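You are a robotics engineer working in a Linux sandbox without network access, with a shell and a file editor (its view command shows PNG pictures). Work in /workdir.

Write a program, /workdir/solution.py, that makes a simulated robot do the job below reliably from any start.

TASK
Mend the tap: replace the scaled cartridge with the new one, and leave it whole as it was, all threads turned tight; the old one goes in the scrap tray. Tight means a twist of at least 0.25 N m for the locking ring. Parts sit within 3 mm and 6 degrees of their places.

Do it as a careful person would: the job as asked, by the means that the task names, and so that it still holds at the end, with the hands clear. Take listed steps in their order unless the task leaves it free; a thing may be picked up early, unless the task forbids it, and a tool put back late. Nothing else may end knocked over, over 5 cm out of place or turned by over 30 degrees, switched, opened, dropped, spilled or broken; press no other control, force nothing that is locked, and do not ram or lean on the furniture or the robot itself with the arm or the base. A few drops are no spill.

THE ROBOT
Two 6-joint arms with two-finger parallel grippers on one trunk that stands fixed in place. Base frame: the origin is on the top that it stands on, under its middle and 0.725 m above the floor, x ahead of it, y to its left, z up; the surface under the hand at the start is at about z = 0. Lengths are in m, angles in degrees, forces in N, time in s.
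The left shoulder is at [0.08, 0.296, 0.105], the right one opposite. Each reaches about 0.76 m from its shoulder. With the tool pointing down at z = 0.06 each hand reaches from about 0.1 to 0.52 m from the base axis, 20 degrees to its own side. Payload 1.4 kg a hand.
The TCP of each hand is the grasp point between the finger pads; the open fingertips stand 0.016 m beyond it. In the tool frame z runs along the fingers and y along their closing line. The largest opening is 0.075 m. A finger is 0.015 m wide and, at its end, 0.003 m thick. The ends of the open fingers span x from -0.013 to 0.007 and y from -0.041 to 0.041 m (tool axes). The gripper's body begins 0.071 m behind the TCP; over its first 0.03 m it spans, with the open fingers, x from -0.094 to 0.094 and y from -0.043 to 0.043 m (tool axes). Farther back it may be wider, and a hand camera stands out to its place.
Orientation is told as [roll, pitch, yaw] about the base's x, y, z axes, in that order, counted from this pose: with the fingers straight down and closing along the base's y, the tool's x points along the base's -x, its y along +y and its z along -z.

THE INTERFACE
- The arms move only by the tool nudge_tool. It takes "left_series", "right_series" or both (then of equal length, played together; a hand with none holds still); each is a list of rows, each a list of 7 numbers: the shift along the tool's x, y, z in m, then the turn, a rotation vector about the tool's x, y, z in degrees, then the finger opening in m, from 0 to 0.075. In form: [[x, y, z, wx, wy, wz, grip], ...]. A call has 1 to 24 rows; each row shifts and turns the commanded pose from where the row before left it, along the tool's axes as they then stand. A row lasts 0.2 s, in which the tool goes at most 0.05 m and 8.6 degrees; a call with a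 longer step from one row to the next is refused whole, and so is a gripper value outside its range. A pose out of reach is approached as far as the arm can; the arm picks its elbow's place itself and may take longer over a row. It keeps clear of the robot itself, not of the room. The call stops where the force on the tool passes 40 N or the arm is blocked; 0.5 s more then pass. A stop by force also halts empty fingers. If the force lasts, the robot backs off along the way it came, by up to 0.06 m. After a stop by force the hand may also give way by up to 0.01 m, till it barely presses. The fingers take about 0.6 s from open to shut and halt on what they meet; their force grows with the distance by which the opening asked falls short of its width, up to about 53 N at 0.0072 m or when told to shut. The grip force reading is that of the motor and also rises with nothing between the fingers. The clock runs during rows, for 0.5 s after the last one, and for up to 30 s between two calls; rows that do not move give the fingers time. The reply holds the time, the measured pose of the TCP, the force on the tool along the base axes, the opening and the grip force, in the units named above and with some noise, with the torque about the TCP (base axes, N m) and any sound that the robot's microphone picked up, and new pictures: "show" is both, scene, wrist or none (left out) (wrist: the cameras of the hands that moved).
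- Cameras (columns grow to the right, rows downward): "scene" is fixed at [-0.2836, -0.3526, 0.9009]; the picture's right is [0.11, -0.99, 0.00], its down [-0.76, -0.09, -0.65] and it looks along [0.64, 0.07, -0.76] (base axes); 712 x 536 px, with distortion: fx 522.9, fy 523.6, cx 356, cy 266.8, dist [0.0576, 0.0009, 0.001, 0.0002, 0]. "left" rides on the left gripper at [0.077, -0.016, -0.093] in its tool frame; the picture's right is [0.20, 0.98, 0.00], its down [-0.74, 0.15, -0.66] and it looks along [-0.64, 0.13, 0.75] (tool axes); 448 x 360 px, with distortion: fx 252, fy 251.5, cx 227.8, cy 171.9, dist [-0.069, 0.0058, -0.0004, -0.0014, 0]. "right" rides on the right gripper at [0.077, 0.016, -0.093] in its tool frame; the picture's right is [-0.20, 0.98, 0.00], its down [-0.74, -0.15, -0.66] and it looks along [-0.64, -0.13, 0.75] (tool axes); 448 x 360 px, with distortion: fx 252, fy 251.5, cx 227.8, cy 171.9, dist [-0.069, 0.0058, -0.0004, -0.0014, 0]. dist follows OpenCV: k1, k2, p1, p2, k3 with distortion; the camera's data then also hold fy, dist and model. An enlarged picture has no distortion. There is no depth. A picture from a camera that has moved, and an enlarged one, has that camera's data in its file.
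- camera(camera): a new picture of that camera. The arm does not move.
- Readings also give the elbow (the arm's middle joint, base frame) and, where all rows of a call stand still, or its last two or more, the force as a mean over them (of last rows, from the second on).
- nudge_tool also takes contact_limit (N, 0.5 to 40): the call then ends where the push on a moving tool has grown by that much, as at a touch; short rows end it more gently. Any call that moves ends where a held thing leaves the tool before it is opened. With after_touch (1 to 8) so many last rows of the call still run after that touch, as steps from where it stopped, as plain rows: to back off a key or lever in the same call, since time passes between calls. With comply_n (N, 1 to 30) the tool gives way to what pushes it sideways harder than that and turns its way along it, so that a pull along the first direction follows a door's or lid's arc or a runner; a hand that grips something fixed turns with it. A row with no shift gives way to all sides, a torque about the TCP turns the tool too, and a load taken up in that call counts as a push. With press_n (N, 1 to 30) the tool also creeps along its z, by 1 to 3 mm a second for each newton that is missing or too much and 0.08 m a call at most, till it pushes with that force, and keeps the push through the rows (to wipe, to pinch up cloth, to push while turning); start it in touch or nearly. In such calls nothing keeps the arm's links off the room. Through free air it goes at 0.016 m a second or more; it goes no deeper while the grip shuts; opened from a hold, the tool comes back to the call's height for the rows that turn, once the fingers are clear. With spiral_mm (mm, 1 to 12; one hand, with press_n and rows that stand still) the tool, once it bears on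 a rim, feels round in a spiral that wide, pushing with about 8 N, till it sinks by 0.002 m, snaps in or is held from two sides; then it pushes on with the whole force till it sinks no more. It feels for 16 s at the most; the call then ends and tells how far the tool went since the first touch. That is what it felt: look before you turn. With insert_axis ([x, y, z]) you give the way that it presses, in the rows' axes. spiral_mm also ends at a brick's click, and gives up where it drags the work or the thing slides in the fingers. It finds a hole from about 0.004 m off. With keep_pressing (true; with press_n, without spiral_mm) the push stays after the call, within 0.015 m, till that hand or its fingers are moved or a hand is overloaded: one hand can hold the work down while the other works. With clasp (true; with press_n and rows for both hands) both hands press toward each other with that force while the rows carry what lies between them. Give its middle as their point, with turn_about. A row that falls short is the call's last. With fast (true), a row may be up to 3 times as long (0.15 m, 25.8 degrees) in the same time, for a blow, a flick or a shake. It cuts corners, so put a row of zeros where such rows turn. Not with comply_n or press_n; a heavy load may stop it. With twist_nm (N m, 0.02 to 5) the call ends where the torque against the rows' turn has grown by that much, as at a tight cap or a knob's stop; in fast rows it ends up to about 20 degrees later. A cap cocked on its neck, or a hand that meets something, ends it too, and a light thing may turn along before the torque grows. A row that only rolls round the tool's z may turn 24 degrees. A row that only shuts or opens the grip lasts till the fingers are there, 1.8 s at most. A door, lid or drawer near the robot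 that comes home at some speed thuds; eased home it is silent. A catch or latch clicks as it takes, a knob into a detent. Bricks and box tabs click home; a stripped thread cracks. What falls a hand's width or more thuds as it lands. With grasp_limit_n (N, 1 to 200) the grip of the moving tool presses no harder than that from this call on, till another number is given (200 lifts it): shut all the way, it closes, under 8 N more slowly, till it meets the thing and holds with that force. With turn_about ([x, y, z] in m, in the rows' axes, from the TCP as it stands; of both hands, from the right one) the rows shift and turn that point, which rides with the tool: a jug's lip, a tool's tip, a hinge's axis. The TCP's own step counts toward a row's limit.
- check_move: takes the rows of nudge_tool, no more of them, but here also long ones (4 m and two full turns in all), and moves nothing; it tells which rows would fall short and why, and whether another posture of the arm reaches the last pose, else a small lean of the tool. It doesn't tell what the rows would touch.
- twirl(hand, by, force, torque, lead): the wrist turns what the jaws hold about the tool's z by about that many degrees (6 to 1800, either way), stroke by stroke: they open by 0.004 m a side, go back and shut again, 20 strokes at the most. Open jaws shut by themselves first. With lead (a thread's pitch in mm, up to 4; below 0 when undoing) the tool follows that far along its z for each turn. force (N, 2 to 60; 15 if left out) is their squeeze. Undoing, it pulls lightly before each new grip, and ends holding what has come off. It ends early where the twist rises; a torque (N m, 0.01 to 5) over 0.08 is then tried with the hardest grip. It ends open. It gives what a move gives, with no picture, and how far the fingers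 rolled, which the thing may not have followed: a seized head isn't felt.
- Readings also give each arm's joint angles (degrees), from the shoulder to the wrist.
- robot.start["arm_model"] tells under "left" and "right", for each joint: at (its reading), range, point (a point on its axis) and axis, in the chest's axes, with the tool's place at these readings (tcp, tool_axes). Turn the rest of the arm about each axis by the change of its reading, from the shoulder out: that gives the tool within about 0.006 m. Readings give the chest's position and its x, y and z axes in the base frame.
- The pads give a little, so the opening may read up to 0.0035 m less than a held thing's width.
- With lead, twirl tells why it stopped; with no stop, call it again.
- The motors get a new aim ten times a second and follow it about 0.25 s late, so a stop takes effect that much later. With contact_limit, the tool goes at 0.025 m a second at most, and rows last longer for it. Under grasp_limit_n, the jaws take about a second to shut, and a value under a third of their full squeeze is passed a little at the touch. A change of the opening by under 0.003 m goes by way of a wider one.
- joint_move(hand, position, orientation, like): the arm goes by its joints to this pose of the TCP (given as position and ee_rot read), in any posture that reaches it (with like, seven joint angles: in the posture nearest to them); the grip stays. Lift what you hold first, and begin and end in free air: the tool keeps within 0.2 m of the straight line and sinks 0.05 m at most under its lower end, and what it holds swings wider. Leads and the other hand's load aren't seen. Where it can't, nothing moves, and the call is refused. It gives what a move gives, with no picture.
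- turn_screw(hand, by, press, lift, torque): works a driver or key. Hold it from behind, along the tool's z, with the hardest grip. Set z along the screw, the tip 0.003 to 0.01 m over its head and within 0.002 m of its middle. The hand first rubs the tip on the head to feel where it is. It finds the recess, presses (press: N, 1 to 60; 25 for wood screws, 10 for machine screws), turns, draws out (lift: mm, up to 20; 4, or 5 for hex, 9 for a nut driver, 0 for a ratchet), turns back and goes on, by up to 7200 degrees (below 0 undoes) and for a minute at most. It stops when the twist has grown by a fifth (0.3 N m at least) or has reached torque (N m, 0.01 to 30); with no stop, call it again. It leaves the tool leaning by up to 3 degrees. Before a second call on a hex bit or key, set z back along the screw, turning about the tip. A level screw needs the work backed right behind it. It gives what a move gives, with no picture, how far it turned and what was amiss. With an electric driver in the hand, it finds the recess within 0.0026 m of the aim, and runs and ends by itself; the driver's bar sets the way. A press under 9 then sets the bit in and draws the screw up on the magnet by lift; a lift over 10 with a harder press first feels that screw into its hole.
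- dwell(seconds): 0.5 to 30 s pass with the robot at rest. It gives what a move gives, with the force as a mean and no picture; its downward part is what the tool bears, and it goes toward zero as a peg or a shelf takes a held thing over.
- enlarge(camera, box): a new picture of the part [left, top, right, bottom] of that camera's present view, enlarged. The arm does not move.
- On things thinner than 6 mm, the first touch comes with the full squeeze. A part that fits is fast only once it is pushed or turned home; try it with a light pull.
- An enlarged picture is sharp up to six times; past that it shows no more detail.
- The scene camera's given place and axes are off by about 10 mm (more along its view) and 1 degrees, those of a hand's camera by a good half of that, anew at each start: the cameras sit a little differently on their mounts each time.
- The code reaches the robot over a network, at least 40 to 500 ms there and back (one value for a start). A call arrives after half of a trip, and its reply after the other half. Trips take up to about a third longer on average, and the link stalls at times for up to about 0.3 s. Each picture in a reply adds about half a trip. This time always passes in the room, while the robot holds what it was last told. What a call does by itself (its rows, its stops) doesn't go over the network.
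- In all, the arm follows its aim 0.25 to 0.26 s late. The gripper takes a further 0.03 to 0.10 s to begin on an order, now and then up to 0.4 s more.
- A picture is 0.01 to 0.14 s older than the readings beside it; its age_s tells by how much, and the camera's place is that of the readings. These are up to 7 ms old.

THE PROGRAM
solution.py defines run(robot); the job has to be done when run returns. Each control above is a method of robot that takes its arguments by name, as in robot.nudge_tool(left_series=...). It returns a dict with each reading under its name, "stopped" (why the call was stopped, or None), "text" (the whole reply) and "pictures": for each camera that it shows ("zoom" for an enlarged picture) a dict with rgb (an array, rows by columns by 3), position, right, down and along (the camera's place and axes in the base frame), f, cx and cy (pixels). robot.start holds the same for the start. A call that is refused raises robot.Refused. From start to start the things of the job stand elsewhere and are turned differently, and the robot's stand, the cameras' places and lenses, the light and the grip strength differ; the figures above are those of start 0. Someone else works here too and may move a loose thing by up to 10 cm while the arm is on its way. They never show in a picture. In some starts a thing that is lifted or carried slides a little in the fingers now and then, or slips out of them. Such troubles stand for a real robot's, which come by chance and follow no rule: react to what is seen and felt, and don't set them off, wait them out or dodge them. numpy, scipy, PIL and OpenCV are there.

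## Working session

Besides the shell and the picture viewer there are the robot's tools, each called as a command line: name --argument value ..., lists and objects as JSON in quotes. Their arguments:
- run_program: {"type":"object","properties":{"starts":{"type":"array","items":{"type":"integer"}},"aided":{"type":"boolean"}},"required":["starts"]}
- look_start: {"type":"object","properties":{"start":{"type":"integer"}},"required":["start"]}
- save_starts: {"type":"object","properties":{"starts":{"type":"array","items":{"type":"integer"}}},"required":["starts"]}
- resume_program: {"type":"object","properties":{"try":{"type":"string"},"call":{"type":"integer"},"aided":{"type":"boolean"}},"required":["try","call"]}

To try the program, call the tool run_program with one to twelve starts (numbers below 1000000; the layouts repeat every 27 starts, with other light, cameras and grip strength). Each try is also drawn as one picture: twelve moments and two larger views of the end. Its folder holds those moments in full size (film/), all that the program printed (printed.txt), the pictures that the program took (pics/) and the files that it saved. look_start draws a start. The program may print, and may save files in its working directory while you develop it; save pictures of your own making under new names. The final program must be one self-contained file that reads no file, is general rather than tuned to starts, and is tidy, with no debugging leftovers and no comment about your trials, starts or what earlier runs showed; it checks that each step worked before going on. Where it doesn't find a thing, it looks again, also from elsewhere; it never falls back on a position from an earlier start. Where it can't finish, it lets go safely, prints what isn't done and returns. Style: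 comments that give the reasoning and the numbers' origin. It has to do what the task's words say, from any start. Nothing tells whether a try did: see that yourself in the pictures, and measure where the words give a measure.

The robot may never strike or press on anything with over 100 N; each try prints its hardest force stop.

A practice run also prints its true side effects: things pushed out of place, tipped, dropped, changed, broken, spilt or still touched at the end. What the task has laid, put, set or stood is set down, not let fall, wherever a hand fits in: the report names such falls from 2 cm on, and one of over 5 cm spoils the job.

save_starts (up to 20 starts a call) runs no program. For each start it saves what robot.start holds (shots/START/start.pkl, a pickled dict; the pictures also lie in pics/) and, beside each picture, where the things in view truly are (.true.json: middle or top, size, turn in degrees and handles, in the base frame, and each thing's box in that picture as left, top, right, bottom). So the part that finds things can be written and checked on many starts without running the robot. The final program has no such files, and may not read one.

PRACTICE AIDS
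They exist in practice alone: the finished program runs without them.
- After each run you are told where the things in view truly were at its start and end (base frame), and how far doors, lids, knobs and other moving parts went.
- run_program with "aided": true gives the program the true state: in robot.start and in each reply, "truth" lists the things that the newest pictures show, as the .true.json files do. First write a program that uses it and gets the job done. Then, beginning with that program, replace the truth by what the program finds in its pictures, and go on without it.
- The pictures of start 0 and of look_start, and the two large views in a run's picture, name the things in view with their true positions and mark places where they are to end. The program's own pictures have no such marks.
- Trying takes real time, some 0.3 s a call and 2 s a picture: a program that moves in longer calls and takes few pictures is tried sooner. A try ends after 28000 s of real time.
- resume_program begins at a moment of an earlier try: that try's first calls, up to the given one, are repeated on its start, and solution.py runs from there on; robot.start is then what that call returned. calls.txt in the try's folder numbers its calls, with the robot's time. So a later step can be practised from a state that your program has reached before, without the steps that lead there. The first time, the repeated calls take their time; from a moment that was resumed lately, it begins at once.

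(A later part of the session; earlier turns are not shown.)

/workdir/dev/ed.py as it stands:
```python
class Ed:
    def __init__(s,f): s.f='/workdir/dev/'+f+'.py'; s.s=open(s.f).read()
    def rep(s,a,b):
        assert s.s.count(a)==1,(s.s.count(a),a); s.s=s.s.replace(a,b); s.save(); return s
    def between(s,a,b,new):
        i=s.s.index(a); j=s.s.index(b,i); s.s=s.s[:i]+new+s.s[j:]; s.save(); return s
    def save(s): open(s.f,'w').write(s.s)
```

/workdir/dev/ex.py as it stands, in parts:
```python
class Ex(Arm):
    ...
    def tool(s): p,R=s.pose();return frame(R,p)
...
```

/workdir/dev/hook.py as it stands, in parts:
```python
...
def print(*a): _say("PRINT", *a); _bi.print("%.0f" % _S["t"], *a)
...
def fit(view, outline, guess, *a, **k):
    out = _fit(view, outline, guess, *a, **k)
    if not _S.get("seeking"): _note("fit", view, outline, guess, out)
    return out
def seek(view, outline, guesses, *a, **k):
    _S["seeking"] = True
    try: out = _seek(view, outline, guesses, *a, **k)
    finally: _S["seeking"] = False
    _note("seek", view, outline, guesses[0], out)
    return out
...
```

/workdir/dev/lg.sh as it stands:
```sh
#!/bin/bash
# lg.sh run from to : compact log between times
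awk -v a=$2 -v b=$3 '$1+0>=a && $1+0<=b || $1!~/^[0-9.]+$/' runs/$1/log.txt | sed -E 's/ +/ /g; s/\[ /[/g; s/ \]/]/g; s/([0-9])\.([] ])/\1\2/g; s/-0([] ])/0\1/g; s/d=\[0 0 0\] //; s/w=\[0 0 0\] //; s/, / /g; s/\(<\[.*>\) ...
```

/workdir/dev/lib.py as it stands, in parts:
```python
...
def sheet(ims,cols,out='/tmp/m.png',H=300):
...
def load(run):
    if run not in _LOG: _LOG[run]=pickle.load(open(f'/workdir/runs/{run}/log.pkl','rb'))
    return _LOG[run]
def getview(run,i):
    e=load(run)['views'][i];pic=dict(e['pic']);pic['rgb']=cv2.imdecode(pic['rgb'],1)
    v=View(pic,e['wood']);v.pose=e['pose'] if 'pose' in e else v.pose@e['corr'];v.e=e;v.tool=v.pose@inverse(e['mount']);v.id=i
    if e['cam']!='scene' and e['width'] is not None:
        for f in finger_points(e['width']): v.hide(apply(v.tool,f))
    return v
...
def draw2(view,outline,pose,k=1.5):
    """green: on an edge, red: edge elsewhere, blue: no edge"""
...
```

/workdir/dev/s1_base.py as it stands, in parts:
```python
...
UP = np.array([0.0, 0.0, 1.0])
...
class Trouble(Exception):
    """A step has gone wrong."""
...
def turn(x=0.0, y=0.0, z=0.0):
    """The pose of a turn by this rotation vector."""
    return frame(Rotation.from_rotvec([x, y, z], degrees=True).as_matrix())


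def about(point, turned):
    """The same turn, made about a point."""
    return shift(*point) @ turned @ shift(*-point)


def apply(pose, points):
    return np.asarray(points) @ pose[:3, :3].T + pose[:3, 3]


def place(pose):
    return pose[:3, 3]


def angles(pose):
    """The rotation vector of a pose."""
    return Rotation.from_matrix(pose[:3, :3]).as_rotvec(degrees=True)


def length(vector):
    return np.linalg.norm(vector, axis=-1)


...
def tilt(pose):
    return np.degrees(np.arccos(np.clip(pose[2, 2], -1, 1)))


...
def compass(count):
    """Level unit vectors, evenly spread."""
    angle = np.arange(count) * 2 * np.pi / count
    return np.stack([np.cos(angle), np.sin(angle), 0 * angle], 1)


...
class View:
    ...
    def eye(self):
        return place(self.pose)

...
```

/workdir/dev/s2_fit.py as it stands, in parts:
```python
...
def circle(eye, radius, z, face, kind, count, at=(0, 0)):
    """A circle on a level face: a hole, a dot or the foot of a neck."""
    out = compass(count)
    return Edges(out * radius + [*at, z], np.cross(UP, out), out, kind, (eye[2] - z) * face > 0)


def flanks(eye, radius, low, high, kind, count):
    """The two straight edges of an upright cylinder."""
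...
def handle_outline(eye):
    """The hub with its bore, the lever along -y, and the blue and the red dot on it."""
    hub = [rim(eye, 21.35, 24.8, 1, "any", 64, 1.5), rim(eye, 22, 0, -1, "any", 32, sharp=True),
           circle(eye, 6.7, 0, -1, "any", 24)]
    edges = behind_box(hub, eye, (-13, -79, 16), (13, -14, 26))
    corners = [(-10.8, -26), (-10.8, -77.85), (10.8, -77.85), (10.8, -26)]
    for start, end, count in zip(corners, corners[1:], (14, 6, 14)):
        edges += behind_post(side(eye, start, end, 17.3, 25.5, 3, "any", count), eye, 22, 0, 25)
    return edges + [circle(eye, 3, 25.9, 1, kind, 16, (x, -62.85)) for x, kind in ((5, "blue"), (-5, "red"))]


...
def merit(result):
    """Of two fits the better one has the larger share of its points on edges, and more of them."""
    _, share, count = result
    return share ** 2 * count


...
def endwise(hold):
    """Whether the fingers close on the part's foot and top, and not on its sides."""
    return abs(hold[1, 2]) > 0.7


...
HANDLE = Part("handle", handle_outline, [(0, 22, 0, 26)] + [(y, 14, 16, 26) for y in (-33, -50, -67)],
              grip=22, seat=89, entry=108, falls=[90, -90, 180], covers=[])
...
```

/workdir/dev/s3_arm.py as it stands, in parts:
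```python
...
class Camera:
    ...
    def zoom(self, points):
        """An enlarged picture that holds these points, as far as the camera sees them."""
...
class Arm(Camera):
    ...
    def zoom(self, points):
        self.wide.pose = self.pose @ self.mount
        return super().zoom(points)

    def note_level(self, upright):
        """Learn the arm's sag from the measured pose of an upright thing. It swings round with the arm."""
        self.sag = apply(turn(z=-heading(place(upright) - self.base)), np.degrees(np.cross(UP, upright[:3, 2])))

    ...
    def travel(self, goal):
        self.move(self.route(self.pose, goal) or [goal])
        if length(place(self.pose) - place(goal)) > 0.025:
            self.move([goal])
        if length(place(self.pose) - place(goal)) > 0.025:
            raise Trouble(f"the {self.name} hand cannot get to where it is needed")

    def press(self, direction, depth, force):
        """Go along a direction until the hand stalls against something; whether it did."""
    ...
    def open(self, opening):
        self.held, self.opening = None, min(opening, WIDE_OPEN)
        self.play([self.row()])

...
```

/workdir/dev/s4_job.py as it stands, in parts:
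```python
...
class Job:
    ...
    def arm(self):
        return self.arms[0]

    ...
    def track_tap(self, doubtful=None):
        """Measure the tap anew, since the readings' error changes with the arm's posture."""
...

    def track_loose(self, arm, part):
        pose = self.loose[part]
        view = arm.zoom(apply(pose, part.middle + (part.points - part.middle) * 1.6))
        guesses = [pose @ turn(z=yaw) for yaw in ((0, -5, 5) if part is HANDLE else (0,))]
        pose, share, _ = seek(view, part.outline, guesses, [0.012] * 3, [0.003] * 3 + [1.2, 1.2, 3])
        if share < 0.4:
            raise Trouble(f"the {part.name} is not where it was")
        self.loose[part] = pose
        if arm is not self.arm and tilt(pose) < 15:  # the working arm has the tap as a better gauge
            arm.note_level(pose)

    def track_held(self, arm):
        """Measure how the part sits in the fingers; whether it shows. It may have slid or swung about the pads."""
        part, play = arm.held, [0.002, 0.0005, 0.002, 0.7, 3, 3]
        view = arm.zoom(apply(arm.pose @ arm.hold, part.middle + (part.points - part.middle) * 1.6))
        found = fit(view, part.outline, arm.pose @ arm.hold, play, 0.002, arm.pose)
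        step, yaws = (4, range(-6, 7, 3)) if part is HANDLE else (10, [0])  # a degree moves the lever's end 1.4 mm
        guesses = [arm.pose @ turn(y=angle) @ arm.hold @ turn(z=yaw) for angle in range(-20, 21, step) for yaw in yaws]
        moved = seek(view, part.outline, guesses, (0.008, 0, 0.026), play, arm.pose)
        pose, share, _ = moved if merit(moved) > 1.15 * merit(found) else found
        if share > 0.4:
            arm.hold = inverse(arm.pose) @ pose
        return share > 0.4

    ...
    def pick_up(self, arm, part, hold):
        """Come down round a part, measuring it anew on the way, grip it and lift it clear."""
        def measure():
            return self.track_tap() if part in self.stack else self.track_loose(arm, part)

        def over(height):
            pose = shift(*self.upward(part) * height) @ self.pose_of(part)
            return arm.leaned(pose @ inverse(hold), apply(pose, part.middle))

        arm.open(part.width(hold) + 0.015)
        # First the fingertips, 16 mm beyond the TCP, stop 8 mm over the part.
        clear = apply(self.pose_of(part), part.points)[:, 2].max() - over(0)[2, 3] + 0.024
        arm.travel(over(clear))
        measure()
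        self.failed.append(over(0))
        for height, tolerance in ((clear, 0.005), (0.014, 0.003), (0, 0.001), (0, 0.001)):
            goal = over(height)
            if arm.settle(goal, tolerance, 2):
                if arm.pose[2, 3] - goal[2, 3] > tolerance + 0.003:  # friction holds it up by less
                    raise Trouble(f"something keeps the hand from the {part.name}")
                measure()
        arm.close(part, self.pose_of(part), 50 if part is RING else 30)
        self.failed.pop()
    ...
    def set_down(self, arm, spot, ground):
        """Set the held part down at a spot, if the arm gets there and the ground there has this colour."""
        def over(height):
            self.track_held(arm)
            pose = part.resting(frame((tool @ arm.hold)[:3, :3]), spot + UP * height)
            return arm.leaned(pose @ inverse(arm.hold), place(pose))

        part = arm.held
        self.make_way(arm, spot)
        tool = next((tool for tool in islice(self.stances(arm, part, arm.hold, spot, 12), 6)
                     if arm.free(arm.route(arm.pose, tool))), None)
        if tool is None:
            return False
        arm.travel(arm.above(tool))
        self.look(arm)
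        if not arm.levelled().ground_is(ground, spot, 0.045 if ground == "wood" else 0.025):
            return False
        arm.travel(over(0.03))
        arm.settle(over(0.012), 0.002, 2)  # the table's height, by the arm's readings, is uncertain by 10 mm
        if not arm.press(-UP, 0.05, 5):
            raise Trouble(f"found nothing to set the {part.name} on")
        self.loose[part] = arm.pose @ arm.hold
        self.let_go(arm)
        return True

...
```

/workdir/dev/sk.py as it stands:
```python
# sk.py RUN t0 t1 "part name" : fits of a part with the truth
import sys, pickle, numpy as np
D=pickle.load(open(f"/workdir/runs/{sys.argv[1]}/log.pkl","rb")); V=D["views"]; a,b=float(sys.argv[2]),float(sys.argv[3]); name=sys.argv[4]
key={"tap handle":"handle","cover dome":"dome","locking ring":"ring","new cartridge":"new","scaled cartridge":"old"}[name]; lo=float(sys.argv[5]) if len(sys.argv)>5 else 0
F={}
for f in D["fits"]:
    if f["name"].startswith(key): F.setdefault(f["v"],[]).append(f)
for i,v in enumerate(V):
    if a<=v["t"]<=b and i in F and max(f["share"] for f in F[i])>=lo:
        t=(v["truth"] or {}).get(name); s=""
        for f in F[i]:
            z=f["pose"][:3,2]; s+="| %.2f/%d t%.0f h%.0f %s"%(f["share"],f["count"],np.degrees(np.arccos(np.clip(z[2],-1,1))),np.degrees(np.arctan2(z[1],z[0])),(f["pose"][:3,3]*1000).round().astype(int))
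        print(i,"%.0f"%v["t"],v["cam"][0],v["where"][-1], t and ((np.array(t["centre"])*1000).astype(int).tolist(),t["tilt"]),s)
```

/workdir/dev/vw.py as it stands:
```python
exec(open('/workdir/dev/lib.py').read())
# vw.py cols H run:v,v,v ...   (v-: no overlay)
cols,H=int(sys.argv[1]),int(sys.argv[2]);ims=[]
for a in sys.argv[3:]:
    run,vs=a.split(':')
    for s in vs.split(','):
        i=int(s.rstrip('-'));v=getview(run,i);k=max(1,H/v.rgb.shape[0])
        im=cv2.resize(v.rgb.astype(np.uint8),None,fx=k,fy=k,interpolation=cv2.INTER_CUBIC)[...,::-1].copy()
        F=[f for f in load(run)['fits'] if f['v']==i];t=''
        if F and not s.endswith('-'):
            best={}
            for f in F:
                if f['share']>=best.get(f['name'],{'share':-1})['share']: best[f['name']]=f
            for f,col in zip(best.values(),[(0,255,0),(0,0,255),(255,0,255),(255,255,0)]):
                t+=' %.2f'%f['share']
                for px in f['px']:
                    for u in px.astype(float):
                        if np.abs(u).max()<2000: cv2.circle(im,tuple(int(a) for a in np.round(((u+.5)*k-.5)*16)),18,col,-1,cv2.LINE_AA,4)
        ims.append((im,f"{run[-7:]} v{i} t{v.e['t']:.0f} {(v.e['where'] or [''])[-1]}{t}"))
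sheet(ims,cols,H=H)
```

```bash
cd /workdir; dev/lg.sh 020_start166 226 252 175 | grep -v -E "seek v[0-9]+ o " | head -50; python3 dev/sk.py 020_start166 226 252 "tap handle" | cut -c1-200
```

```text
 226.3 #88 r 4r d=[-32.8 -0.7 -36] g=58 -> p=[314.8 -375.8 73.4] e=[-0.2 -42.6 76.0] F=[0.0 -1.0 -0.9] Tz=0.03 o=57.4
 226.3 LOCATE right handle
 226.3 HOVER right [319.3 -364.4 0] 0
 231.6 #90 r 21r d=[-47 56.1 -91.7] w=[10.2 44.9 86.4] g=58 -> p=[262.5 -350.3 166.1] e=[-0.1 -10.8 -13.5] F=[-0.1 0.7 -1.0] Tz=0.0 o=57.4
 231.6 CALIBRATE
 231.6 SEE_LOOSE right handle 0.33
 231.6 seek v44 handle 0.24/26 [4.6 -0.4 0.5][0.3 0.7 -0.6] -> <[322.5 -364.5 2.6][1.1 2.5 -107.1]>
 231.6 seek v44 handle 0.47/48 [-16.9 7.1 -0.8][0.5 -1.8 -0.4] -> <[322.6 -375 7.4][77 -80 175.7]>
 231.6 = 0.4706
 231.6 CHOOSE right handle <[315.2 -371.8 19.6][77 -80 175.7]> 
 231.6 CHOOSE right handle <[315.2 -371.8 19.6][77 -80 175.7]> (<[3.8 -13 4.7][90 60 -180]>,<[2.4 -13 5.5][90 75 -180]>,<[0.9 -13 5.9][-90 90 0]>,<[-0.7 -13 6][-90 75 0]>)
 231.6 = <[-0.7 -13 6][-90 75 0]>
 231.6 PICK_UP right handle <[-0.7 -13 6][-90 75 0]>
 242.7 #94 r 1r g=41 -> p=[262.9 -349.9 166.6] e=[-0.1 -10.3 -13.9] F=[-0.1 0.5 0.3] Tz=-0.01 o=40.5
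 244.7 #95 r 6r d=[-46.9 4.8 109.5] w=[-1.8 15.6 3.3] g=41 -> p=[320.2 -359.5 71.7] e=[2.2 4.5 -17.2] F=[1.0 1.2 1.2] Tz=-0.01 o=40.5
 244.7 TRACK_LOOSE right handle
 244.7 seek v45 handle 0.49/48 [-10.5 0.7 -8.5][0.2 0.2 -5] -> <[315.2 -380.3 9][80.8 -75.1 172.1]>
 246.5 #97 r 1r d=[-1.9 -9.1 15.3] w=[-0.1 -4.2 -0.5] g=41 -> p=[317.7 -367 52.4] e=[2.3 1.6 -16.8] F=[-0.7 1.3 0.1] Tz=-0.03 o=40.5
 246.5 settled pick_up tol 5.0 over -3.5 miss 3.7
 246.5 TRACK_LOOSE right handle
 246.5 seek v46 handle 0.54/50 [5.1 0.5 0][0.1 -0.3 -5] -> <[314.3 -380.3 14.1][84 -70.1 168.8]>
 248.4 #99 r 1r d=[0 -1.6 18] w=[0.3 -6.4 -0.1] g=41 -> p=[317.3 -367.9 34.9] e=[2.5 -5.0 -16.8] F=[3.9 -0.1 -0.1] Tz=-0.01 o=40.5
 248.4 settled pick_up tol 3.0 over 0.5 miss 0.7
 248.4 TRACK_LOOSE right handle
 248.4 seek v47 handle 0.71/51 [-16.2 8.8 1.9][0.2 -1 -5.3] -> <[328.2 -382.1 1.8][87.7 -64.9 165.1]>
 250.4 #101 r 2r d=[-9.8 1.5 28.4] w=[1.5 -5 0.2] g=41 -> p=[325.9 -369.3 17] e=[1.1 -9.9 -17.0] F=[-1.4 -2.1 12.2] Tz=0.03 o=40.3
 251.4 #102 r 1r d=[-2.6 1.2 9.8] w=[0.1 -0.1 0.2] g=41 -> p=[326 -369.2 16.5] e=[1.0 -9.8 -17.0] F=[-5.1 0.2 15.8] Tz=0.11 o=40.6
 251.4 settled pick_up tol 1.0 over 8.7 miss 9.7
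 251.4 PRINT Trouble: something keeps the hand from the handle.
 251.4 RECOVER handle
44 232 r see_loose ([288, -356, 18], 90) | 0.24/26 t3 h-131 [ 323 -365    3]| 0.47/48 t88 h73 [ 323 -375    7]
45 245 r track_loose ([288, -356, 18], 90) | 0.49/48 t88 h73 [ 315 -380    9]
46 246 r track_loose ([288, -356, 18], 90) | 0.54/50 t88 h73 [ 314 -380   14]
47 248 r track_loose ([288, -356, 18], 90) | 0.71/51 t89 h73 [ 328 -382    2]
```

```bash
cd /workdir; python3 dev/vw.py 3 400 020_start166:44,45,46,47,44-,46-
```

```text
(no output)
```

View /tmp/m.png

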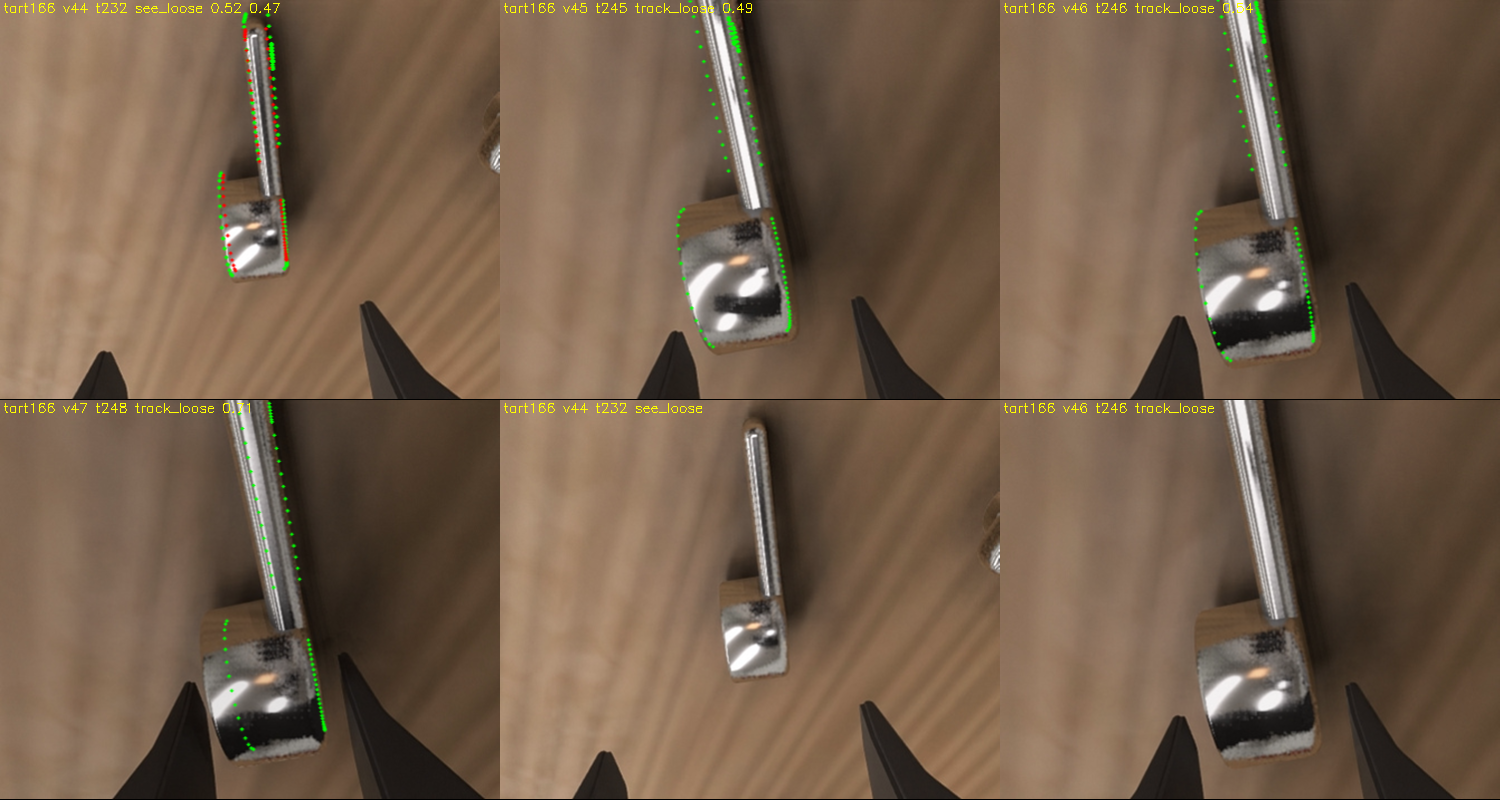

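```bash
cd /workdir; dev/lg.sh 020_start174 186 262 185 | grep -v -E "seek v[0-9]+ o |settled|CALIB" | head -64
```

```text
 187.0 #125 l 1r d=[-4.3 -0.4 -3.1] w=[0.1 -4.3 -0.3] g=41 -> p=[287.3 194.4 31.4] e=[2.5 -6.5 8.8] F=[2.5 0.0 0.6] Tz=0.03 o=40.2
 187.8 #126 l 1r d=[1.9 0.3 0.8] w=[0.2 -0.1 -0.1] g=41 -> p=[284.3 194.2 29.8] e=[2.3 -6.5 9.2] F=[1.7 -1.0 -0.1] Tz=-0.06 o=40.2
 187.8 TRACK_LOOSE left handle
 187.8 seek v47 handle 0.65/41 [5.6 2.8 -1.6][-0.5 0.6 4.9] -> <[289.2 210.2 20.5][95.7 63.3 14.9]>
 189.7 #128 l 1r g=0 gl30 -> p=[284.1 194.5 30.2] e=[2.2 -6.8 9.2] F=[0.2 0.9 0.6] Tz=0.0 o=25.9
 191.1 #129 l 4r d=[-3 1 -24.8] g=0 -> p=[281 195.9 51.5] e=[2.6 -6.2 9.1] F=[0.7 0.3 -1.7] Tz=0.03 o=25.9
 191.8 #130 l 1r d=[-3.2 -1.7 -3.5] w=[0.4 -0.6 -0.1] g=0 -> p=[284 194.9 56.2] e=[2.1 -6.9 9.4] F=[-2.5 0.4 -1.6] Tz=-0.02 o=25.9
 191.8 fit v48 handle 0.60/18 [0.6 -0.5 -0.2][-0.2 0.1 1.3] -> <[289.1 209.6 46.1][94.4 61.6 13.8]>
 191.8 seek v48 handle 0.66/31 [10.4 -16.6 0][1.2 -0.8 11.5] -> <[286.4 209.4 31.3][93.1 37.5 10.2]>
 191.8 PARK left . ([363.7 216.7 0],[303.6 201.1 0],[287.6 203.6 0])
 191.8 FREE_SPOT . handle ([363.7 216.7 0],[303.6 201.1 0],[287.6 203.6 0])
 191.8 = [300 160 0]
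 191.8 SET_DOWN left [300 160 0] wood
 196.5 #133 l 10r d=[-15.6 -19.6 -102.2] w=[33.8 -18.1 -20.3] g=0 -> p=[289.7 182.6 164.2] e=[-34.4 -20.9 35.8] F=[-0.7 -0.9 -1.4] Tz=0.03 o=25.9
 196.5 fit v50 handle 0.73/37 [0.5 0 0.2][-0.2 0.4 1.2] -> <[302.1 186.3 138][57.6 15.3 11.7]>
 196.5 seek v50 handle 0.52/30 [8.4 -24.7 0.2][0.6 -0.8 5.8] -> <[317.4 181.8 121.1][59.9 -1.1 20.8]>
 199.3 #136 l 6r d=[15.6 50.5 62] w=[21.5 30.2 -0.1] g=0 -> p=[297.8 176.9 82.7] e=[-52.7 -0.3 14.6] F=[-2.8 -1.1 -2.1] Tz=-0.01 o=25.9
 199.3 fit v51 handle 0.47/24 [-0.2 0 -0.2][-0.2 0.2 -0.4] -> <[303 165 56.6][29.8 24.2 -22.7]>
 199.3 seek v51 handle 0.38/27 [1.9 -31.2 0.3][-0.8 0.6 -2.2] -> <[303.8 143.8 40.7][33.4 18.3 -11.2]>
 201.2 #138 l 2r d=[3.7 17.7 8.6] w=[0 0.6 -1] g=0 -> p=[295 179.8 64.2] e=[-52.8 0.5 14.8] F=[0.5 -0.2 0.2] Tz=0.0 o=25.9
 201.2 PRESS [0 0 -1000] 0.05 5
 203.4 #139 l 4r d=[-0.1 11.9 9.1] g=0 cl5 -> p=[295.8 177.8 53] e=[-53.7 0.6 14.9] F=[0.1 0.3 -0.1] Tz=-0.05 o=0.0 STOP4
 203.4 PRINT Trouble: the handle slipped.
 203.4 RECOVER handle
 204.9 #140 l 5r g=0 -> p=[295.8 177.7 53] e=[-53.7 0.6 14.9] F=[0.8 0.9 -0.1] Tz=0.03 o=0.0
 206.2 #141 l 1r g=58 -> p=[295.9 177.8 53] e=[-53.7 0.6 14.9] F=[-0.3 0.4 0.9] Tz=0.01 o=58.2
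 207.8 #142 l 5r d=[0.6 -48.4 -35.5] g=58 -> p=[295.7 177.5 109] e=[-53.7 0.8 14.9] F=[-0.6 -0.3 -1.0] Tz=-0.03 o=58.2
 207.8 HOVER left [133.8 175.5 -0.4]
 213.1 #144 l 23r d=[137.2 -59.7 -92.7] w=[-39.8 -9.8 88.7] g=58 -> p=[129.3 192.4 169.2] e=[0.2 -10.3 -59.6] F=[1.7 0.0 0.5] Tz=0.0 o=58.2
 213.1 SEE_ON_TAP handle
 213.1 seek v53 0.85/74 [-0.1 0.5 -0.1][0.1 0.1 -0.1] -> <[133.4 175.8 -0.5][2.1 -1.4 43.7]>
 213.1 seek v53 seated 0.25/15 [-0.2 -0.1 0.8][0 -0.1 20.1] -> <[134 171.2 101.1][1.9 -1.8 51.8]>
 213.1 seek v53 seated 0.28/27 [-6.1 0.4 8.2][-21.5 -12.7 131.6] -> <[130.3 165.9 115.4][-24 4.8 174.3]>
 213.1 STRIP handle
 213.1 FETCH left handle .
 213.1 LOCATE left handle
 213.1 HOVER left [295.8 177.7 0] 0
 221.3 #148 l 7r d=[-67 95.3 17.9] w=[-6.5 0.4 -31.5] g=58 -> p=[236.3 208 160.8] e=[0.4 -9.7 -27.4] F=[1.3 0.3 1.0] Tz=0.02 o=58.2
 221.3 SEE_LOOSE left handle 0.33
 221.3 seek v55 handle 0.33/33 [0.3 2.4 1.4][0.3 0.2 -1] -> <[264.1 130.1 -0.9][-1.1 2.2 -76.5]>
 221.3 seek v55 handle 0.61/63 [6.9 2 4.1][-0.7 0.6 -0.4] -> <[262.5 140.6 11.3][111.4 83.2 38.5]>
 221.3 = 0.6117
 221.3 CHOOSE left handle <[259.3 143.5 18][111.4 83.2 38.5]> 
 221.3 CHOOSE left handle <[259.3 143.5 18][111.4 83.2 38.5]> (<[-5 13 6.4][-90 -45 -180]>,<[-3.2 13 7.5][-90 -60 -180]>,<[-1.2 13 8][-90 -75 -180]>,<[1 13 8.1][90 -90 0]>)
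 221.3 = <[-3.2 13 7.5][-90 -60 -180]>
 221.3 PICK_UP left handle <[-3.2 13 7.5][-90 -60 -180]>
 229.2 #152 l 1r g=41 -> p=[236.9 207.4 161.4] e=[0.4 -9.8 -27.4] F=[0.0 0.4 -0.2] Tz=0.0 o=43.3
 232.6 #153 l 14r d=[-29.5 -81.5 108.5] w=[-9 29.4 -46.9] g=41 -> p=[262.2 130.3 67] e=[2.5 23.3 18.4] F=[0.2 -0.3 0.4] Tz=0.0 o=41.5
 232.6 TRACK_LOOSE left handle
 232.6 seek v56 handle 0.63/44 [-1.7 1.1 6.2][-0.9 -0.4 -5] -> <[262 137.8 19.5][146.4 87.6 74.4]>
 233.8 #155 l 1r d=[-3.3 -6.2 0] w=[0.6 5.4 -0.4] g=41 -> p=[267.3 125.4 64.4] e=[2.6 28.7 18.9] F=[-3.1 0.2 -1.7] Tz=0.0 o=41.5
 233.8 TRACK_LOOSE left handle
 233.8 seek v57 handle 0.61/40 [-2.4 -0.7 0.5][0 0.1 5] -> <[261.5 137 21.9][108 83.4 35.9]>
 235.4 #157 l 2r d=[-8 -1.3 19.3] w=[0.4 -5 -0.2] g=41 -> p=[266.9 124 41.5] e=[1.9 24.4 19.0] F=[3.5 -1.2 -0.6] Tz=-0.02 o=41.5
 235.4 TRACK_LOOSE left handle
 235.4 seek v58 handle 0.67/44 [-1 1.1 1.6][0.8 -0.3 4.9] -> <[262.9 135.8 22.9][99.7 78.6 26.8]>
 236.7 #159 l 1r d=[-3.6 -1.2 10.3] w=[-0.5 -5.7 0.9] g=41 -> p=[266.4 122.2 31.7] e=[2.1 19.1 18.1] F=[1.3 -0.8 -1.2] Tz=-0.04 o=41.5
 237.4 #160 l 1r d=[-0.4 0.7 1.1] w=[0 -0.3 0.2] g=41 -> p=[265.7 123.3 29.9] e=[2.2 18.6 17.8] F=[4.0 -1.7 0.3] Tz=0.0 o=41.5
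 237.4 TRACK_LOOSE left handle
 237.4 seek v59 handle 0.74/46 [0.3 0.9 0.2][-0.1 0.1 0] -> <[263.9 135.8 22.9][100 78.6 27.1]>
 238.7 #162 l 1r d=[-1.1 -0.7 -1] w=[0.2 0.2 -0.2] g=41 -> p=[266.1 123.6 29.8] e=[2.1 18.5 17.9] F=[-2.2 1.2 -0.1] Tz=0.02 o=41.5
 239.5 #163 l 1r d=[-0.6 -0.9 -1] w=[0.1 0.3 -0.1] g=41 -> p=[267.3 123 31.9] e=[2.0 18.4 17.9] F=[-0.8 -0.5 -0.5] Tz=-0.02 o=41.5
 239.5 TRACK_LOOSE left handle
 239.5 seek v60 handle 0.62/42 [-0.5 0.1 -0.2][0.1 -0.3 -0.1] -> <[263.8 136 23.3][98.6 78.8 25.6]>
```

```bash
cd /workdir; dev/lg.sh 020_start174 240 262 185 | grep -v -E "seek v[0-9]+ o |settled|CALIB" | head -24; python3 dev/vw.py 4 300 020_start174:47,48,50,51,59,61,63,64
```

```text
 241.3 #165 l 1r g=0 gl30 -> p=[267.4 123.2 31.9] e=[2.0 18.4 18.0] F=[0.4 -1.1 -1.5] Tz=0.01 o=26.2
 242.7 #166 l 4r d=[7.9 0.8 -23.7] g=0 -> p=[269.5 122.1 48.2] e=[2.1 18.0 17.9] F=[-0.4 -0.1 -2.3] Tz=0.0 o=26.1
 243.5 #167 l 1r d=[4.3 2 -7.7] w=[0.1 0.4 -0.1] g=0 -> p=[268.5 122.8 59.1] e=[1.7 18.2 17.9] F=[1.4 -1.6 -2.8] Tz=0.06 o=26.1
 243.5 fit v61 handle 0.42/16 [0.5 0.2 0.1][0.1 0 -0.1] -> <[265.4 135.7 50][98.3 78.7 25.5]>
 243.5 seek v61 handle 0.51/24 [5.8 -16.9 0.1][0.4 -0.7 8.9] -> <[255.7 132.9 38.8][92.1 55.7 18.4]>
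 243.5 PARK left . ()
 243.5 FREE_SPOT . handle ()
 243.5 = [305 185 0]
 243.5 SET_DOWN left [305 185 0] wood
 248.8 #170 l 14r d=[-41.6 54.6 -104.9] w=[33.1 -43.8 -15.2] g=0 -> p=[296.3 204.9 165.6] e=[-33.5 -19.7 40.9] F=[0.8 -1.0 0.7] Tz=0.03 o=26.1
 248.8 fit v63 handle 0.62/29 [0.1 0.3 -0.3][0.5 -0.1 0.1] -> <[302.4 208.4 140.5][58.6 11.6 20.1]>
 248.8 seek v63 handle 0.58/42 [-2 -30.9 0.4][-1 1.7 -3.4] -> <[313.4 197.6 117.2][58.1 3.6 27.2]>
 251.7 #173 l 6r d=[-1.3 53.4 45.6] w=[22.5 29.1 1.4] g=0 -> p=[304.3 223.3 103.6] e=[-52.3 -0.4 19.6] F=[2.1 1.7 -0.4] Tz=-0.02 o=26.1
 251.7 fit v64 handle 0.64/47 [0.6 0.7 -0.1][-0.1 0.8 1] -> <[307.7 191.6 63.3][34.6 16.6 -0.3]>
 251.7 seek v64 handle 0.61/42 [-10 -29.5 -0.6][-0.3 2.5 -0.5] -> <[315.1 171.7 47][36.3 10.4 11]>
 253.3 #175 l 2r d=[4.5 18 10.2] w=[0.4 0.7 -1.3] g=0 -> p=[300.6 223.9 84.4] e=[-52.6 1.1 19.7] F=[0.1 0.3 -0.2] Tz=0.04 o=26.1
 254.1 #176 l 1r d=[1.2 1.7 -0.1] w=[0.1 -0.2 -0.1] g=0 -> p=[299.1 224.2 82.5] e=[-52.6 1.1 19.7] F=[-0.5 -0.4 -0.6] Tz=0.02 o=26.1
 254.1 PRESS [0 0 -1000] 0.05 5
 255.5 #177 l 4r d=[-0.3 11.9 9.1] g=0 cl5 -> p=[298.7 225.1 66] e=[-52.9 1.0 19.9] F=[-0.4 -0.6 -0.9] Tz=0.01 o=26.1
 256.9 #178 l 4r d=[-0.3 11.3 9.9] w=[-0.3 0.2 0] g=0 cl5 -> p=[299.9 224.8 52.7] e=[-52.9 0.8 19.8] F=[-0.8 -0.1 0.2] Tz=0.01 o=26.1
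 258.3 #179 l 4r d=[0.7 11.8 9.3] w=[-0.3 0.3 -0.2] g=0 cl5 -> p=[299.8 223.1 37.7] e=[-52.8 1.0 19.6] F=[0.3 0.0 -0.3] Tz=-0.03 o=26.1
 259.6 #180 l 4r d=[0 12.7 8.1] w=[-0.2 0 -0.1] g=0 cl5 -> p=[298.2 222.8 25.6] e=[-53.0 1.5 19.7] F=[-0.3 -0.1 1.4] Tz=0.04 o=26.1
 259.6 = False
 259.6 PRINT Trouble: found nothing to set the handle on.
```

View /tmp/m.png

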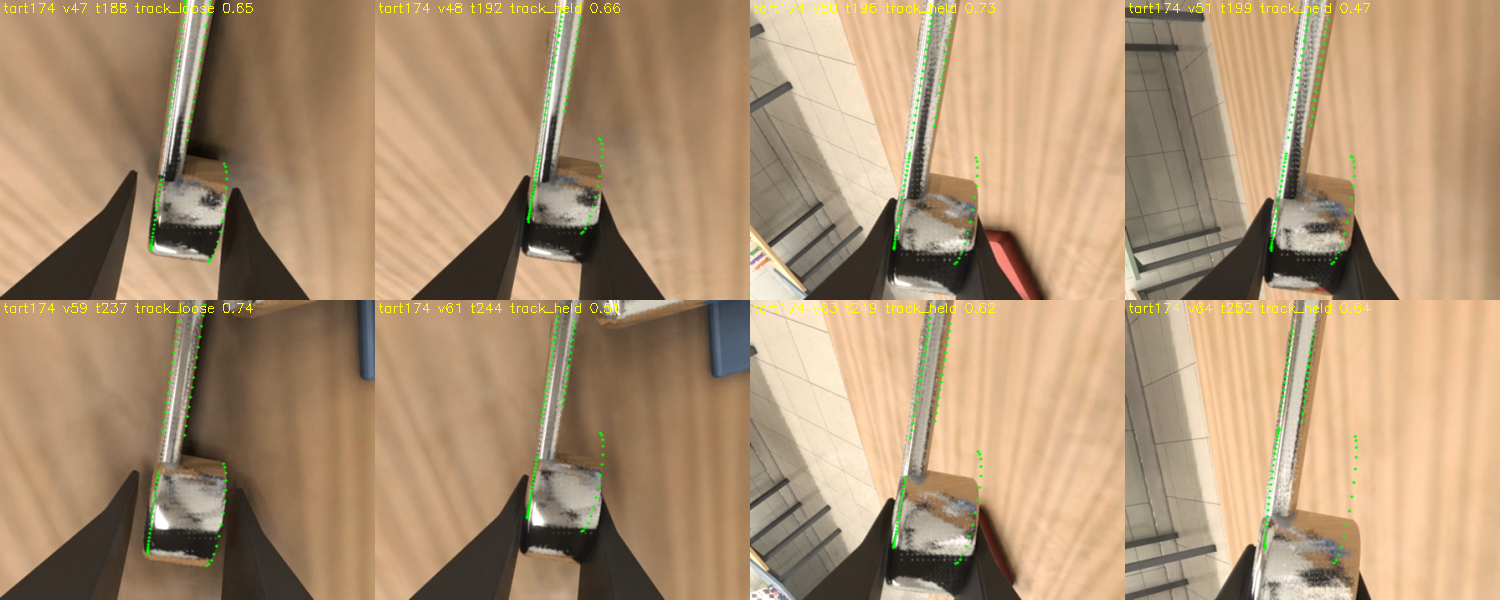

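```bash
cd /workdir; mkdir -p dev/old20 && cp dev/s[1-4]_*.py dev/old20/; python3 - <<'E'
exec(open('/workdir/dev/ed.py').read())
Ed('s2_fit').rep('''           circle(eye, 6.7, 0, -1, "any", 24)]
''','''           circle(eye, 6.7, 0, -1, "any", 24)]
    if abs(eye[2] - 13) < 0.4 * length(eye):  # the flanks mirror the table, but from the side little else shows
        hub.append(flanks(eye, 22, 2, 23, "any", 12))
''')
E
cat > /tmp/u31.py <<'E'
exec(open('/workdir/dev/lib.py').read())
ims=[]
def loose(run,i,span=.015,cell=.002):
    v=getview(run,i);f=[f for f in load(run)['fits'] if f['v']==i and f['name'].startswith('handle')][0];pose=f['guess']
    g=[about(place(pose),turn(z=y))@pose for y in (0,-5,5)]
    p,s,c=seek(v,handle_outline,g,[span]*3,[.003]*3+[1.2,1.2,3],cell=cell)
    print(run,i,'%.2f/%d'%(s,c),apply(p,HANDLE.middle)*1000,'lever dip %.0f'%np.degrees(np.arcsin(p[2,1])),'old',apply(f['pose'],HANDLE.middle)*1000)
    ims.append(draw2(v,handle_outline,p));return p,v
def held(run,i,hold):
    v=getview(run,i);tool=v.tool;play=[0.002, 0.0005, 0.002, 0.7, 3, 3]
    found=fit(v,handle_outline,tool@hold,play,.002,tool)
    g=[tool@turn(y=a)@hold@turn(z=y) for a in range(-20,21,4) for y in range(-6,7,3)]
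    moved=seek(v,handle_outline,g,(.008,0,.026),play,tool)
    for r in (found,moved): d=inverse(hold)@inverse(tool)@r[0];print('  held',i,'%.2f/%d'%r[1:],place(d)*1000,angles(d))
    ims.append(draw2(v,handle_outline,(moved if merit(moved)>1.15*merit(found) else found)[0]))
for i in (45,46,47): loose('020_start166',i)
for a,bs in ((47,(48,50,51)),(60,(61,63,64))):
    p,v=loose('020_start174',a)
    hold=[f for f in load('020_start174')['fits'] if f['v']==bs[0]][0]['guess'];hold=inverse(getview('020_start174',bs[0]).tool)@hold
    for b in bs: held('020_start174',b,hold)
sheet(ims,4)
E
python3 /tmp/u31.py
```

```text
020_start166 45 0.43/49 [ 318.1 -368.7    9.4] lever dip 10 old [ 318.9 -367.8    9.6]
020_start166 46 0.55/58 [ 317.9 -367.7   15. ] lever dip 15 old [ 318.1 -367.8   14.5]
020_start166 47 0.67/66 [ 317.8 -366.    19.8] lever dip 20 old [ 332.  -369.6    2. ]
020_start174 47 0.61/49 [291.6 197.8  18.6] lever dip 22 old [291.4 197.4  20. ]
  held 48 0.80/39 [ 1.3 -0.8 -0.1] [-0.1  0.1  1.1]
  held 48 0.81/48 [-1.9 -1.2  0.1] [-0.2 -0.3 15.2]
  held 50 0.73/36 [-0.3 -1.7  0.1] [ 0.6 -0.  -0.4]
  held 50 0.70/42 [ 2.8 -1.3  0. ] [ 1.3 -0.7 12.8]
  held 51 0.76/37 [-0.1 -1.7  0.2] [ 0.6 -0.5 -1.5]
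  held 51 0.70/42 [ 0.1 -1.5  0. ] [ 1.5 -0.7 19.5]
020_start174 60 0.65/54 [267.2 123.2  24.2] lever dip 11 old [267.7 123.6  23. ]
  held 61 0.49/27 [-0.2 -0.4 -0.2] [-0.1  0.  -0.5]
  held 61 0.55/33 [13.7  3.7 -0.2] [-0.6  0.1 15.5]
  held 63 0.84/42 [-0.8 -1.   0.1] [-0.2 -0.  -1.2]
  held 63 0.73/43 [ 3.2 -1.  -0.1] [ 0.9 -0.8 23.1]
  held 64 0.70/28 [-0.4 -1.1  0. ] [-0.2  0.  -0.3]
  held 64 0.77/37 [ 1.6 -1.  -0. ] [ 0.4 -0.7 15.2]
```

View /tmp/m.png

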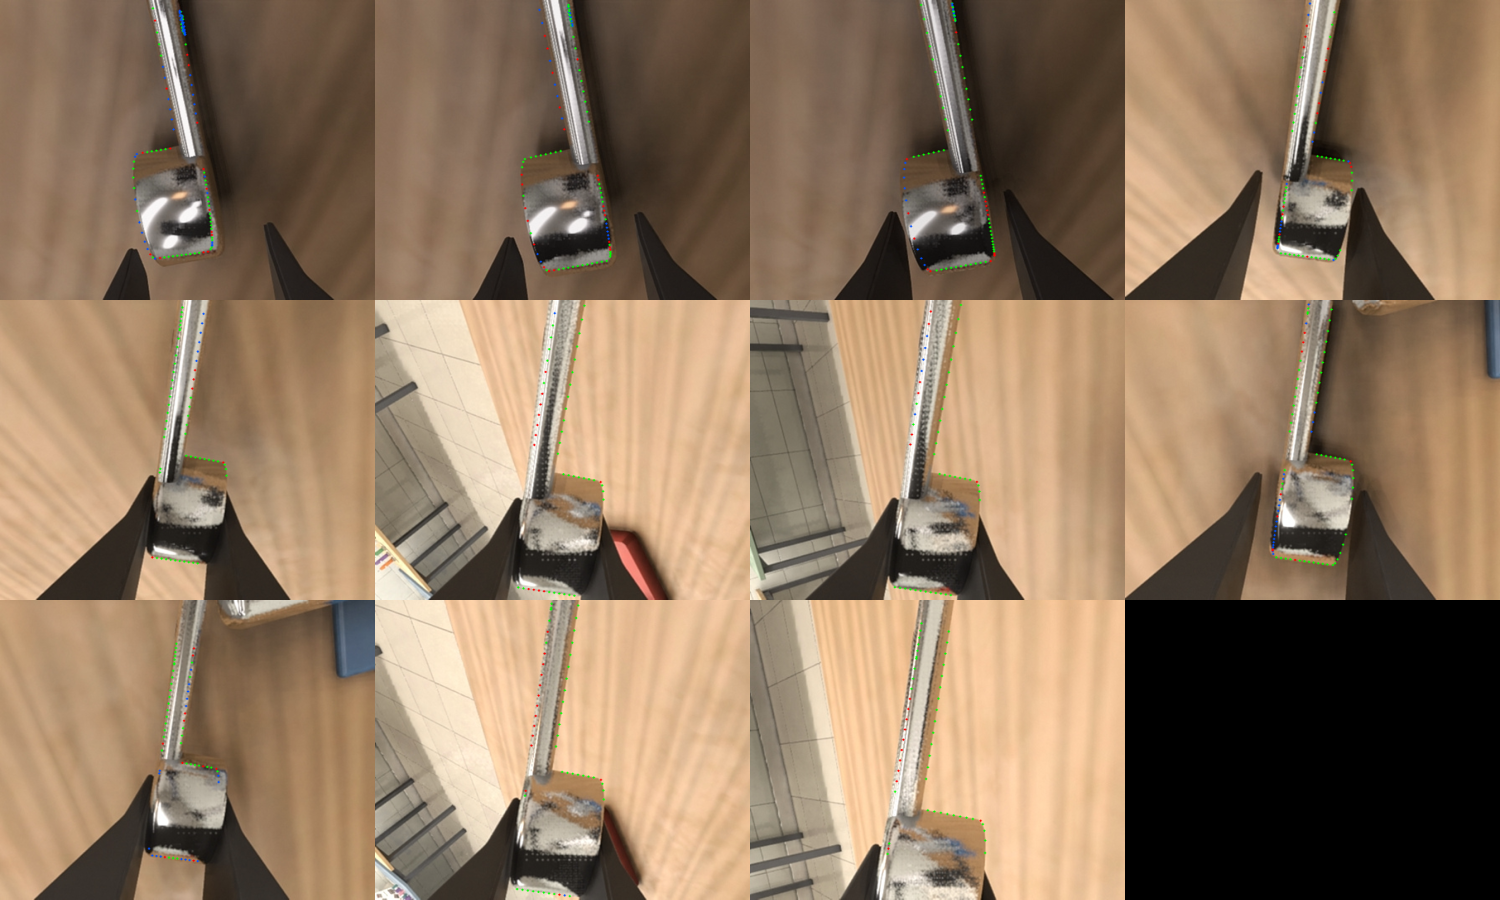

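```bash
cd /workdir; python3 - <<'E'
exec(open('/workdir/dev/ed.py').read())
e=Ed('s4_job')
e.between('    def track_loose(','    def track_held(','''    def track_loose(self, arm, part, span):
        """Measure a part on the table anew, within this distance of where it was."""
        pose = self.loose[part]
        view = arm.zoom(np.vstack([apply(pose, part.points) + step * span for step in compass(4)]))
        guesses = [about(place(pose), turn(z=yaw)) @ pose for yaw in ((0, -5, 5) if part is HANDLE else (0,))]
        pose, share, _ = seek(view, part.outline, guesses, (span, span, span / 1.3), [0.003] * 3 + [1.2, 1.2, 3],
                              cell=span / 8)
        if share < 0.4:
            raise Trouble(f"the {part.name} is not where it was")
        self.loose[part] = pose
        if arm is not self.arm and tilt(pose) < 15:  # the working arm has the tap as a better gauge
            arm.note_level(pose)

''')
e.rep('''        pose, share, _ = moved if merit(moved) > 1.15 * merit(found) else found
''','''        # Held endwise, the handle shows edge on, and a swing of its lever cannot be told.
        pose, share, _ = moved if merit(moved) > 1.15 * merit(found) and not endwise(arm.hold) else found
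''')
e.rep('''        def measure():
            return self.track_tap() if part in self.stack else self.track_loose(arm, part)
''','''        def measure(span=0.016):
            return self.track_tap() if part in self.stack else self.track_loose(arm, part, span)
''')
e.rep('''        arm.travel(over(clear))
        measure()
''','''        arm.travel(over(clear))
        measure(0.032)  # from one posture to another, the readings' error changes by up to 30 mm
''')
e.rep("if not arm.press(-UP, 0.05, 5):","if not arm.press(-UP, arm.pose[2, 3], 5):")
E
dev/lg.sh 020_start178 612 633 185 | grep -v -E "seek v[0-9]+ o |settled|CALIB" | head -40
```

```text
 613.1 #446 r 4r d=[0.4 -0.3 -25] g=0 -> p=[332.7 -325.7 43.1] e=[-0.8 1.3 -5.2] F=[1.4 0.6 -1.4] Tz=0.04 o=43.1
 613.1 fit v136 handle 0.65/61 [-0.2 -0.4 0][-0.3 0.1 0.3] -> <[331.3 -325.8 21.4][-2.2 -0.2 -80.2]>
 613.1 seek v136 handle 0.66/63 [-1.3 -7.9 1.9][-20.5 4.2 6] -> <[331.1 -325.8 21.6][-2.7 -0.1 -80.5]>
 613.1 PUT_ON handle
 613.1 CHOOSE right handle <[228.9 -196.5 91.4][-0.8 1.2 -43.6]> (<[0.9 0.1 21.7][179.3 -0.2 -105]>)
 613.1 = <[0.9 0.1 21.7][179.3 -0.2 -105]>
 617.2 #449 r 13r d=[76.8 126.2 -124.1] w=[-9.3 -1 -35.7] g=0 -> p=[230.6 -197 154] e=[0.5 -0.2 31.2] F=[-1.2 -0.7 -2.2] Tz=0.0 o=43.1
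 617.2 fit v137 handle 0.79/75 [0 0.3 0.1][0.8 -0.1 0.3] -> <[230 -197 132.4][0.4 0.5 -43.5]>
 617.2 seek v137 handle 0.79/75 [-1.2 -7 1.5][-18.7 4 6.3] -> <[230 -197 132.4][0.5 0.4 -43.4]>
 617.2 seek v138 1.00/57 [-0.2 -0.6 -1.4][-0.3 0.1 -0.1] -> <[226.1 -196.4 1.1][-1 1.3 -43.7]>
 620.3 #452 r 2r d=[-0.3 0.3 15.3] w=[-0.3 1.6 0.2] g=0 -> p=[231.6 -196.3 140.4] e=[0.9 1.2 31.2] F=[2.2 2.1 0.7] Tz=0.01 o=43.1
 621.1 #453 r 1r d=[0.9 0.4 1.8] w=[0.1 0.2 0.2] g=0 -> p=[230.8 -197.3 137.5] e=[0.8 1.6 31.1] F=[0.1 -0.4 -0.8] Tz=0.01 o=43.1
 621.1 fit v139 handle 0.82/78 [-0.1 -0.2 0.2][-0.2 0.2 -0.1] -> <[229.4 -197.6 116.1][-1.5 1.4 -43.8]>
 621.1 seek v139 handle 0.81/77 [-1.2 -7.4 1.7][-19.8 4.4 5.7] -> <[229.4 -197.6 116.1][-1.5 1.4 -43.8]>
 621.1 seek v140 1.00/63 [0.2 1 -0.4][0.2 0.4 0] -> <[226.9 -195.9 0.7][-0.8 1.6 -43.7]>
 623.8 #456 r 1r d=[-1.1 0 4.4] w=[-0.4 -0.5 -0.1] g=0 -> p=[231.9 -196.4 133] e=[1.3 1.3 31.1] F=[2.5 1.5 0.3] Tz=-0.04 o=43.1
 623.8 SNAP_HOME handle
 624.8 #457 r 2r d=[0 0 6] g=0 -> p=[231.9 -197 127.2] e=[1.3 1.3 31.1] F=[0.2 1.5 -0.6] Tz=-0.01 o=43.1
 625.8 #458 r 2r d=[0 0 6] g=0 -> p=[231.7 -196.8 122.3] e=[1.3 1.3 31.1] F=[0.7 0.1 -0.5] Tz=-0.01 o=43.1
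 627.0 #459 r 3r d=[0 0 6] g=0 -> p=[231.7 -196.1 116.5] e=[1.4 1.2 31.2] F=[1.7 0.3 -0.3] Tz=0.02 o=43.1
 628.2 #460 r 3r d=[0 0 6] g=0 -> p=[231.6 -195.7 112.9] e=[1.4 0.9 31.2] F=[0.7 0.6 2.9] Tz=0.03 o=43.1
 629.1 #461 r 2r d=[0 0 6] g=0 -> p=[232.1 -195.6 112.1] e=[1.4 0.1 31.2] F=[1.7 1.9 6.3] Tz=0.06 o=43.1 heard: snap
 629.9 #462 r 1r d=[-0.1 0 -4.1] g=0 -> p=[231.6 -195.6 112.3] e=[1.3 0.3 31.2] F=[-1.4 -0.5 -0.2] Tz=0.07 o=43.1
 629.9 LET_GO right
 630.9 #463 r 1r g=58 -> p=[231.8 -195.7 111.3] e=[1.3 0.5 31.2] F=[-0.6 -0.6 0.8] Tz=-0.01 o=58.1 heard: pop
 632.1 #464 r 3r d=[-0.4 0 -30.8] g=58 -> p=[230.4 -197.1 138.1] e=[1.3 1.1 31.1] F=[-0.9 -0.6 -1.0] Tz=-0.06 o=58.1
 632.1 SEE_ON_TAP handle
 632.1 seek v141 1.00/79 [0.3 -0.7 1.1][-0.5 -0.4 -0.1] -> <[226.7 -196.6 1.8][-1.4 1.2 -43.8]>
 632.1 seek v141 seated 0.82/89 [-0.3 -0.2 -10.9][0.3 0 12.5] -> <[229.3 -196.2 91.9][-1 1.2 -43.3]>
 632.1 = <[-0.3 -0.1 90.1][0.3 0 0.5]>
 632.1 PRINT Trouble: the handle does not sit in its place.
 632.1 RECOVER handle
```

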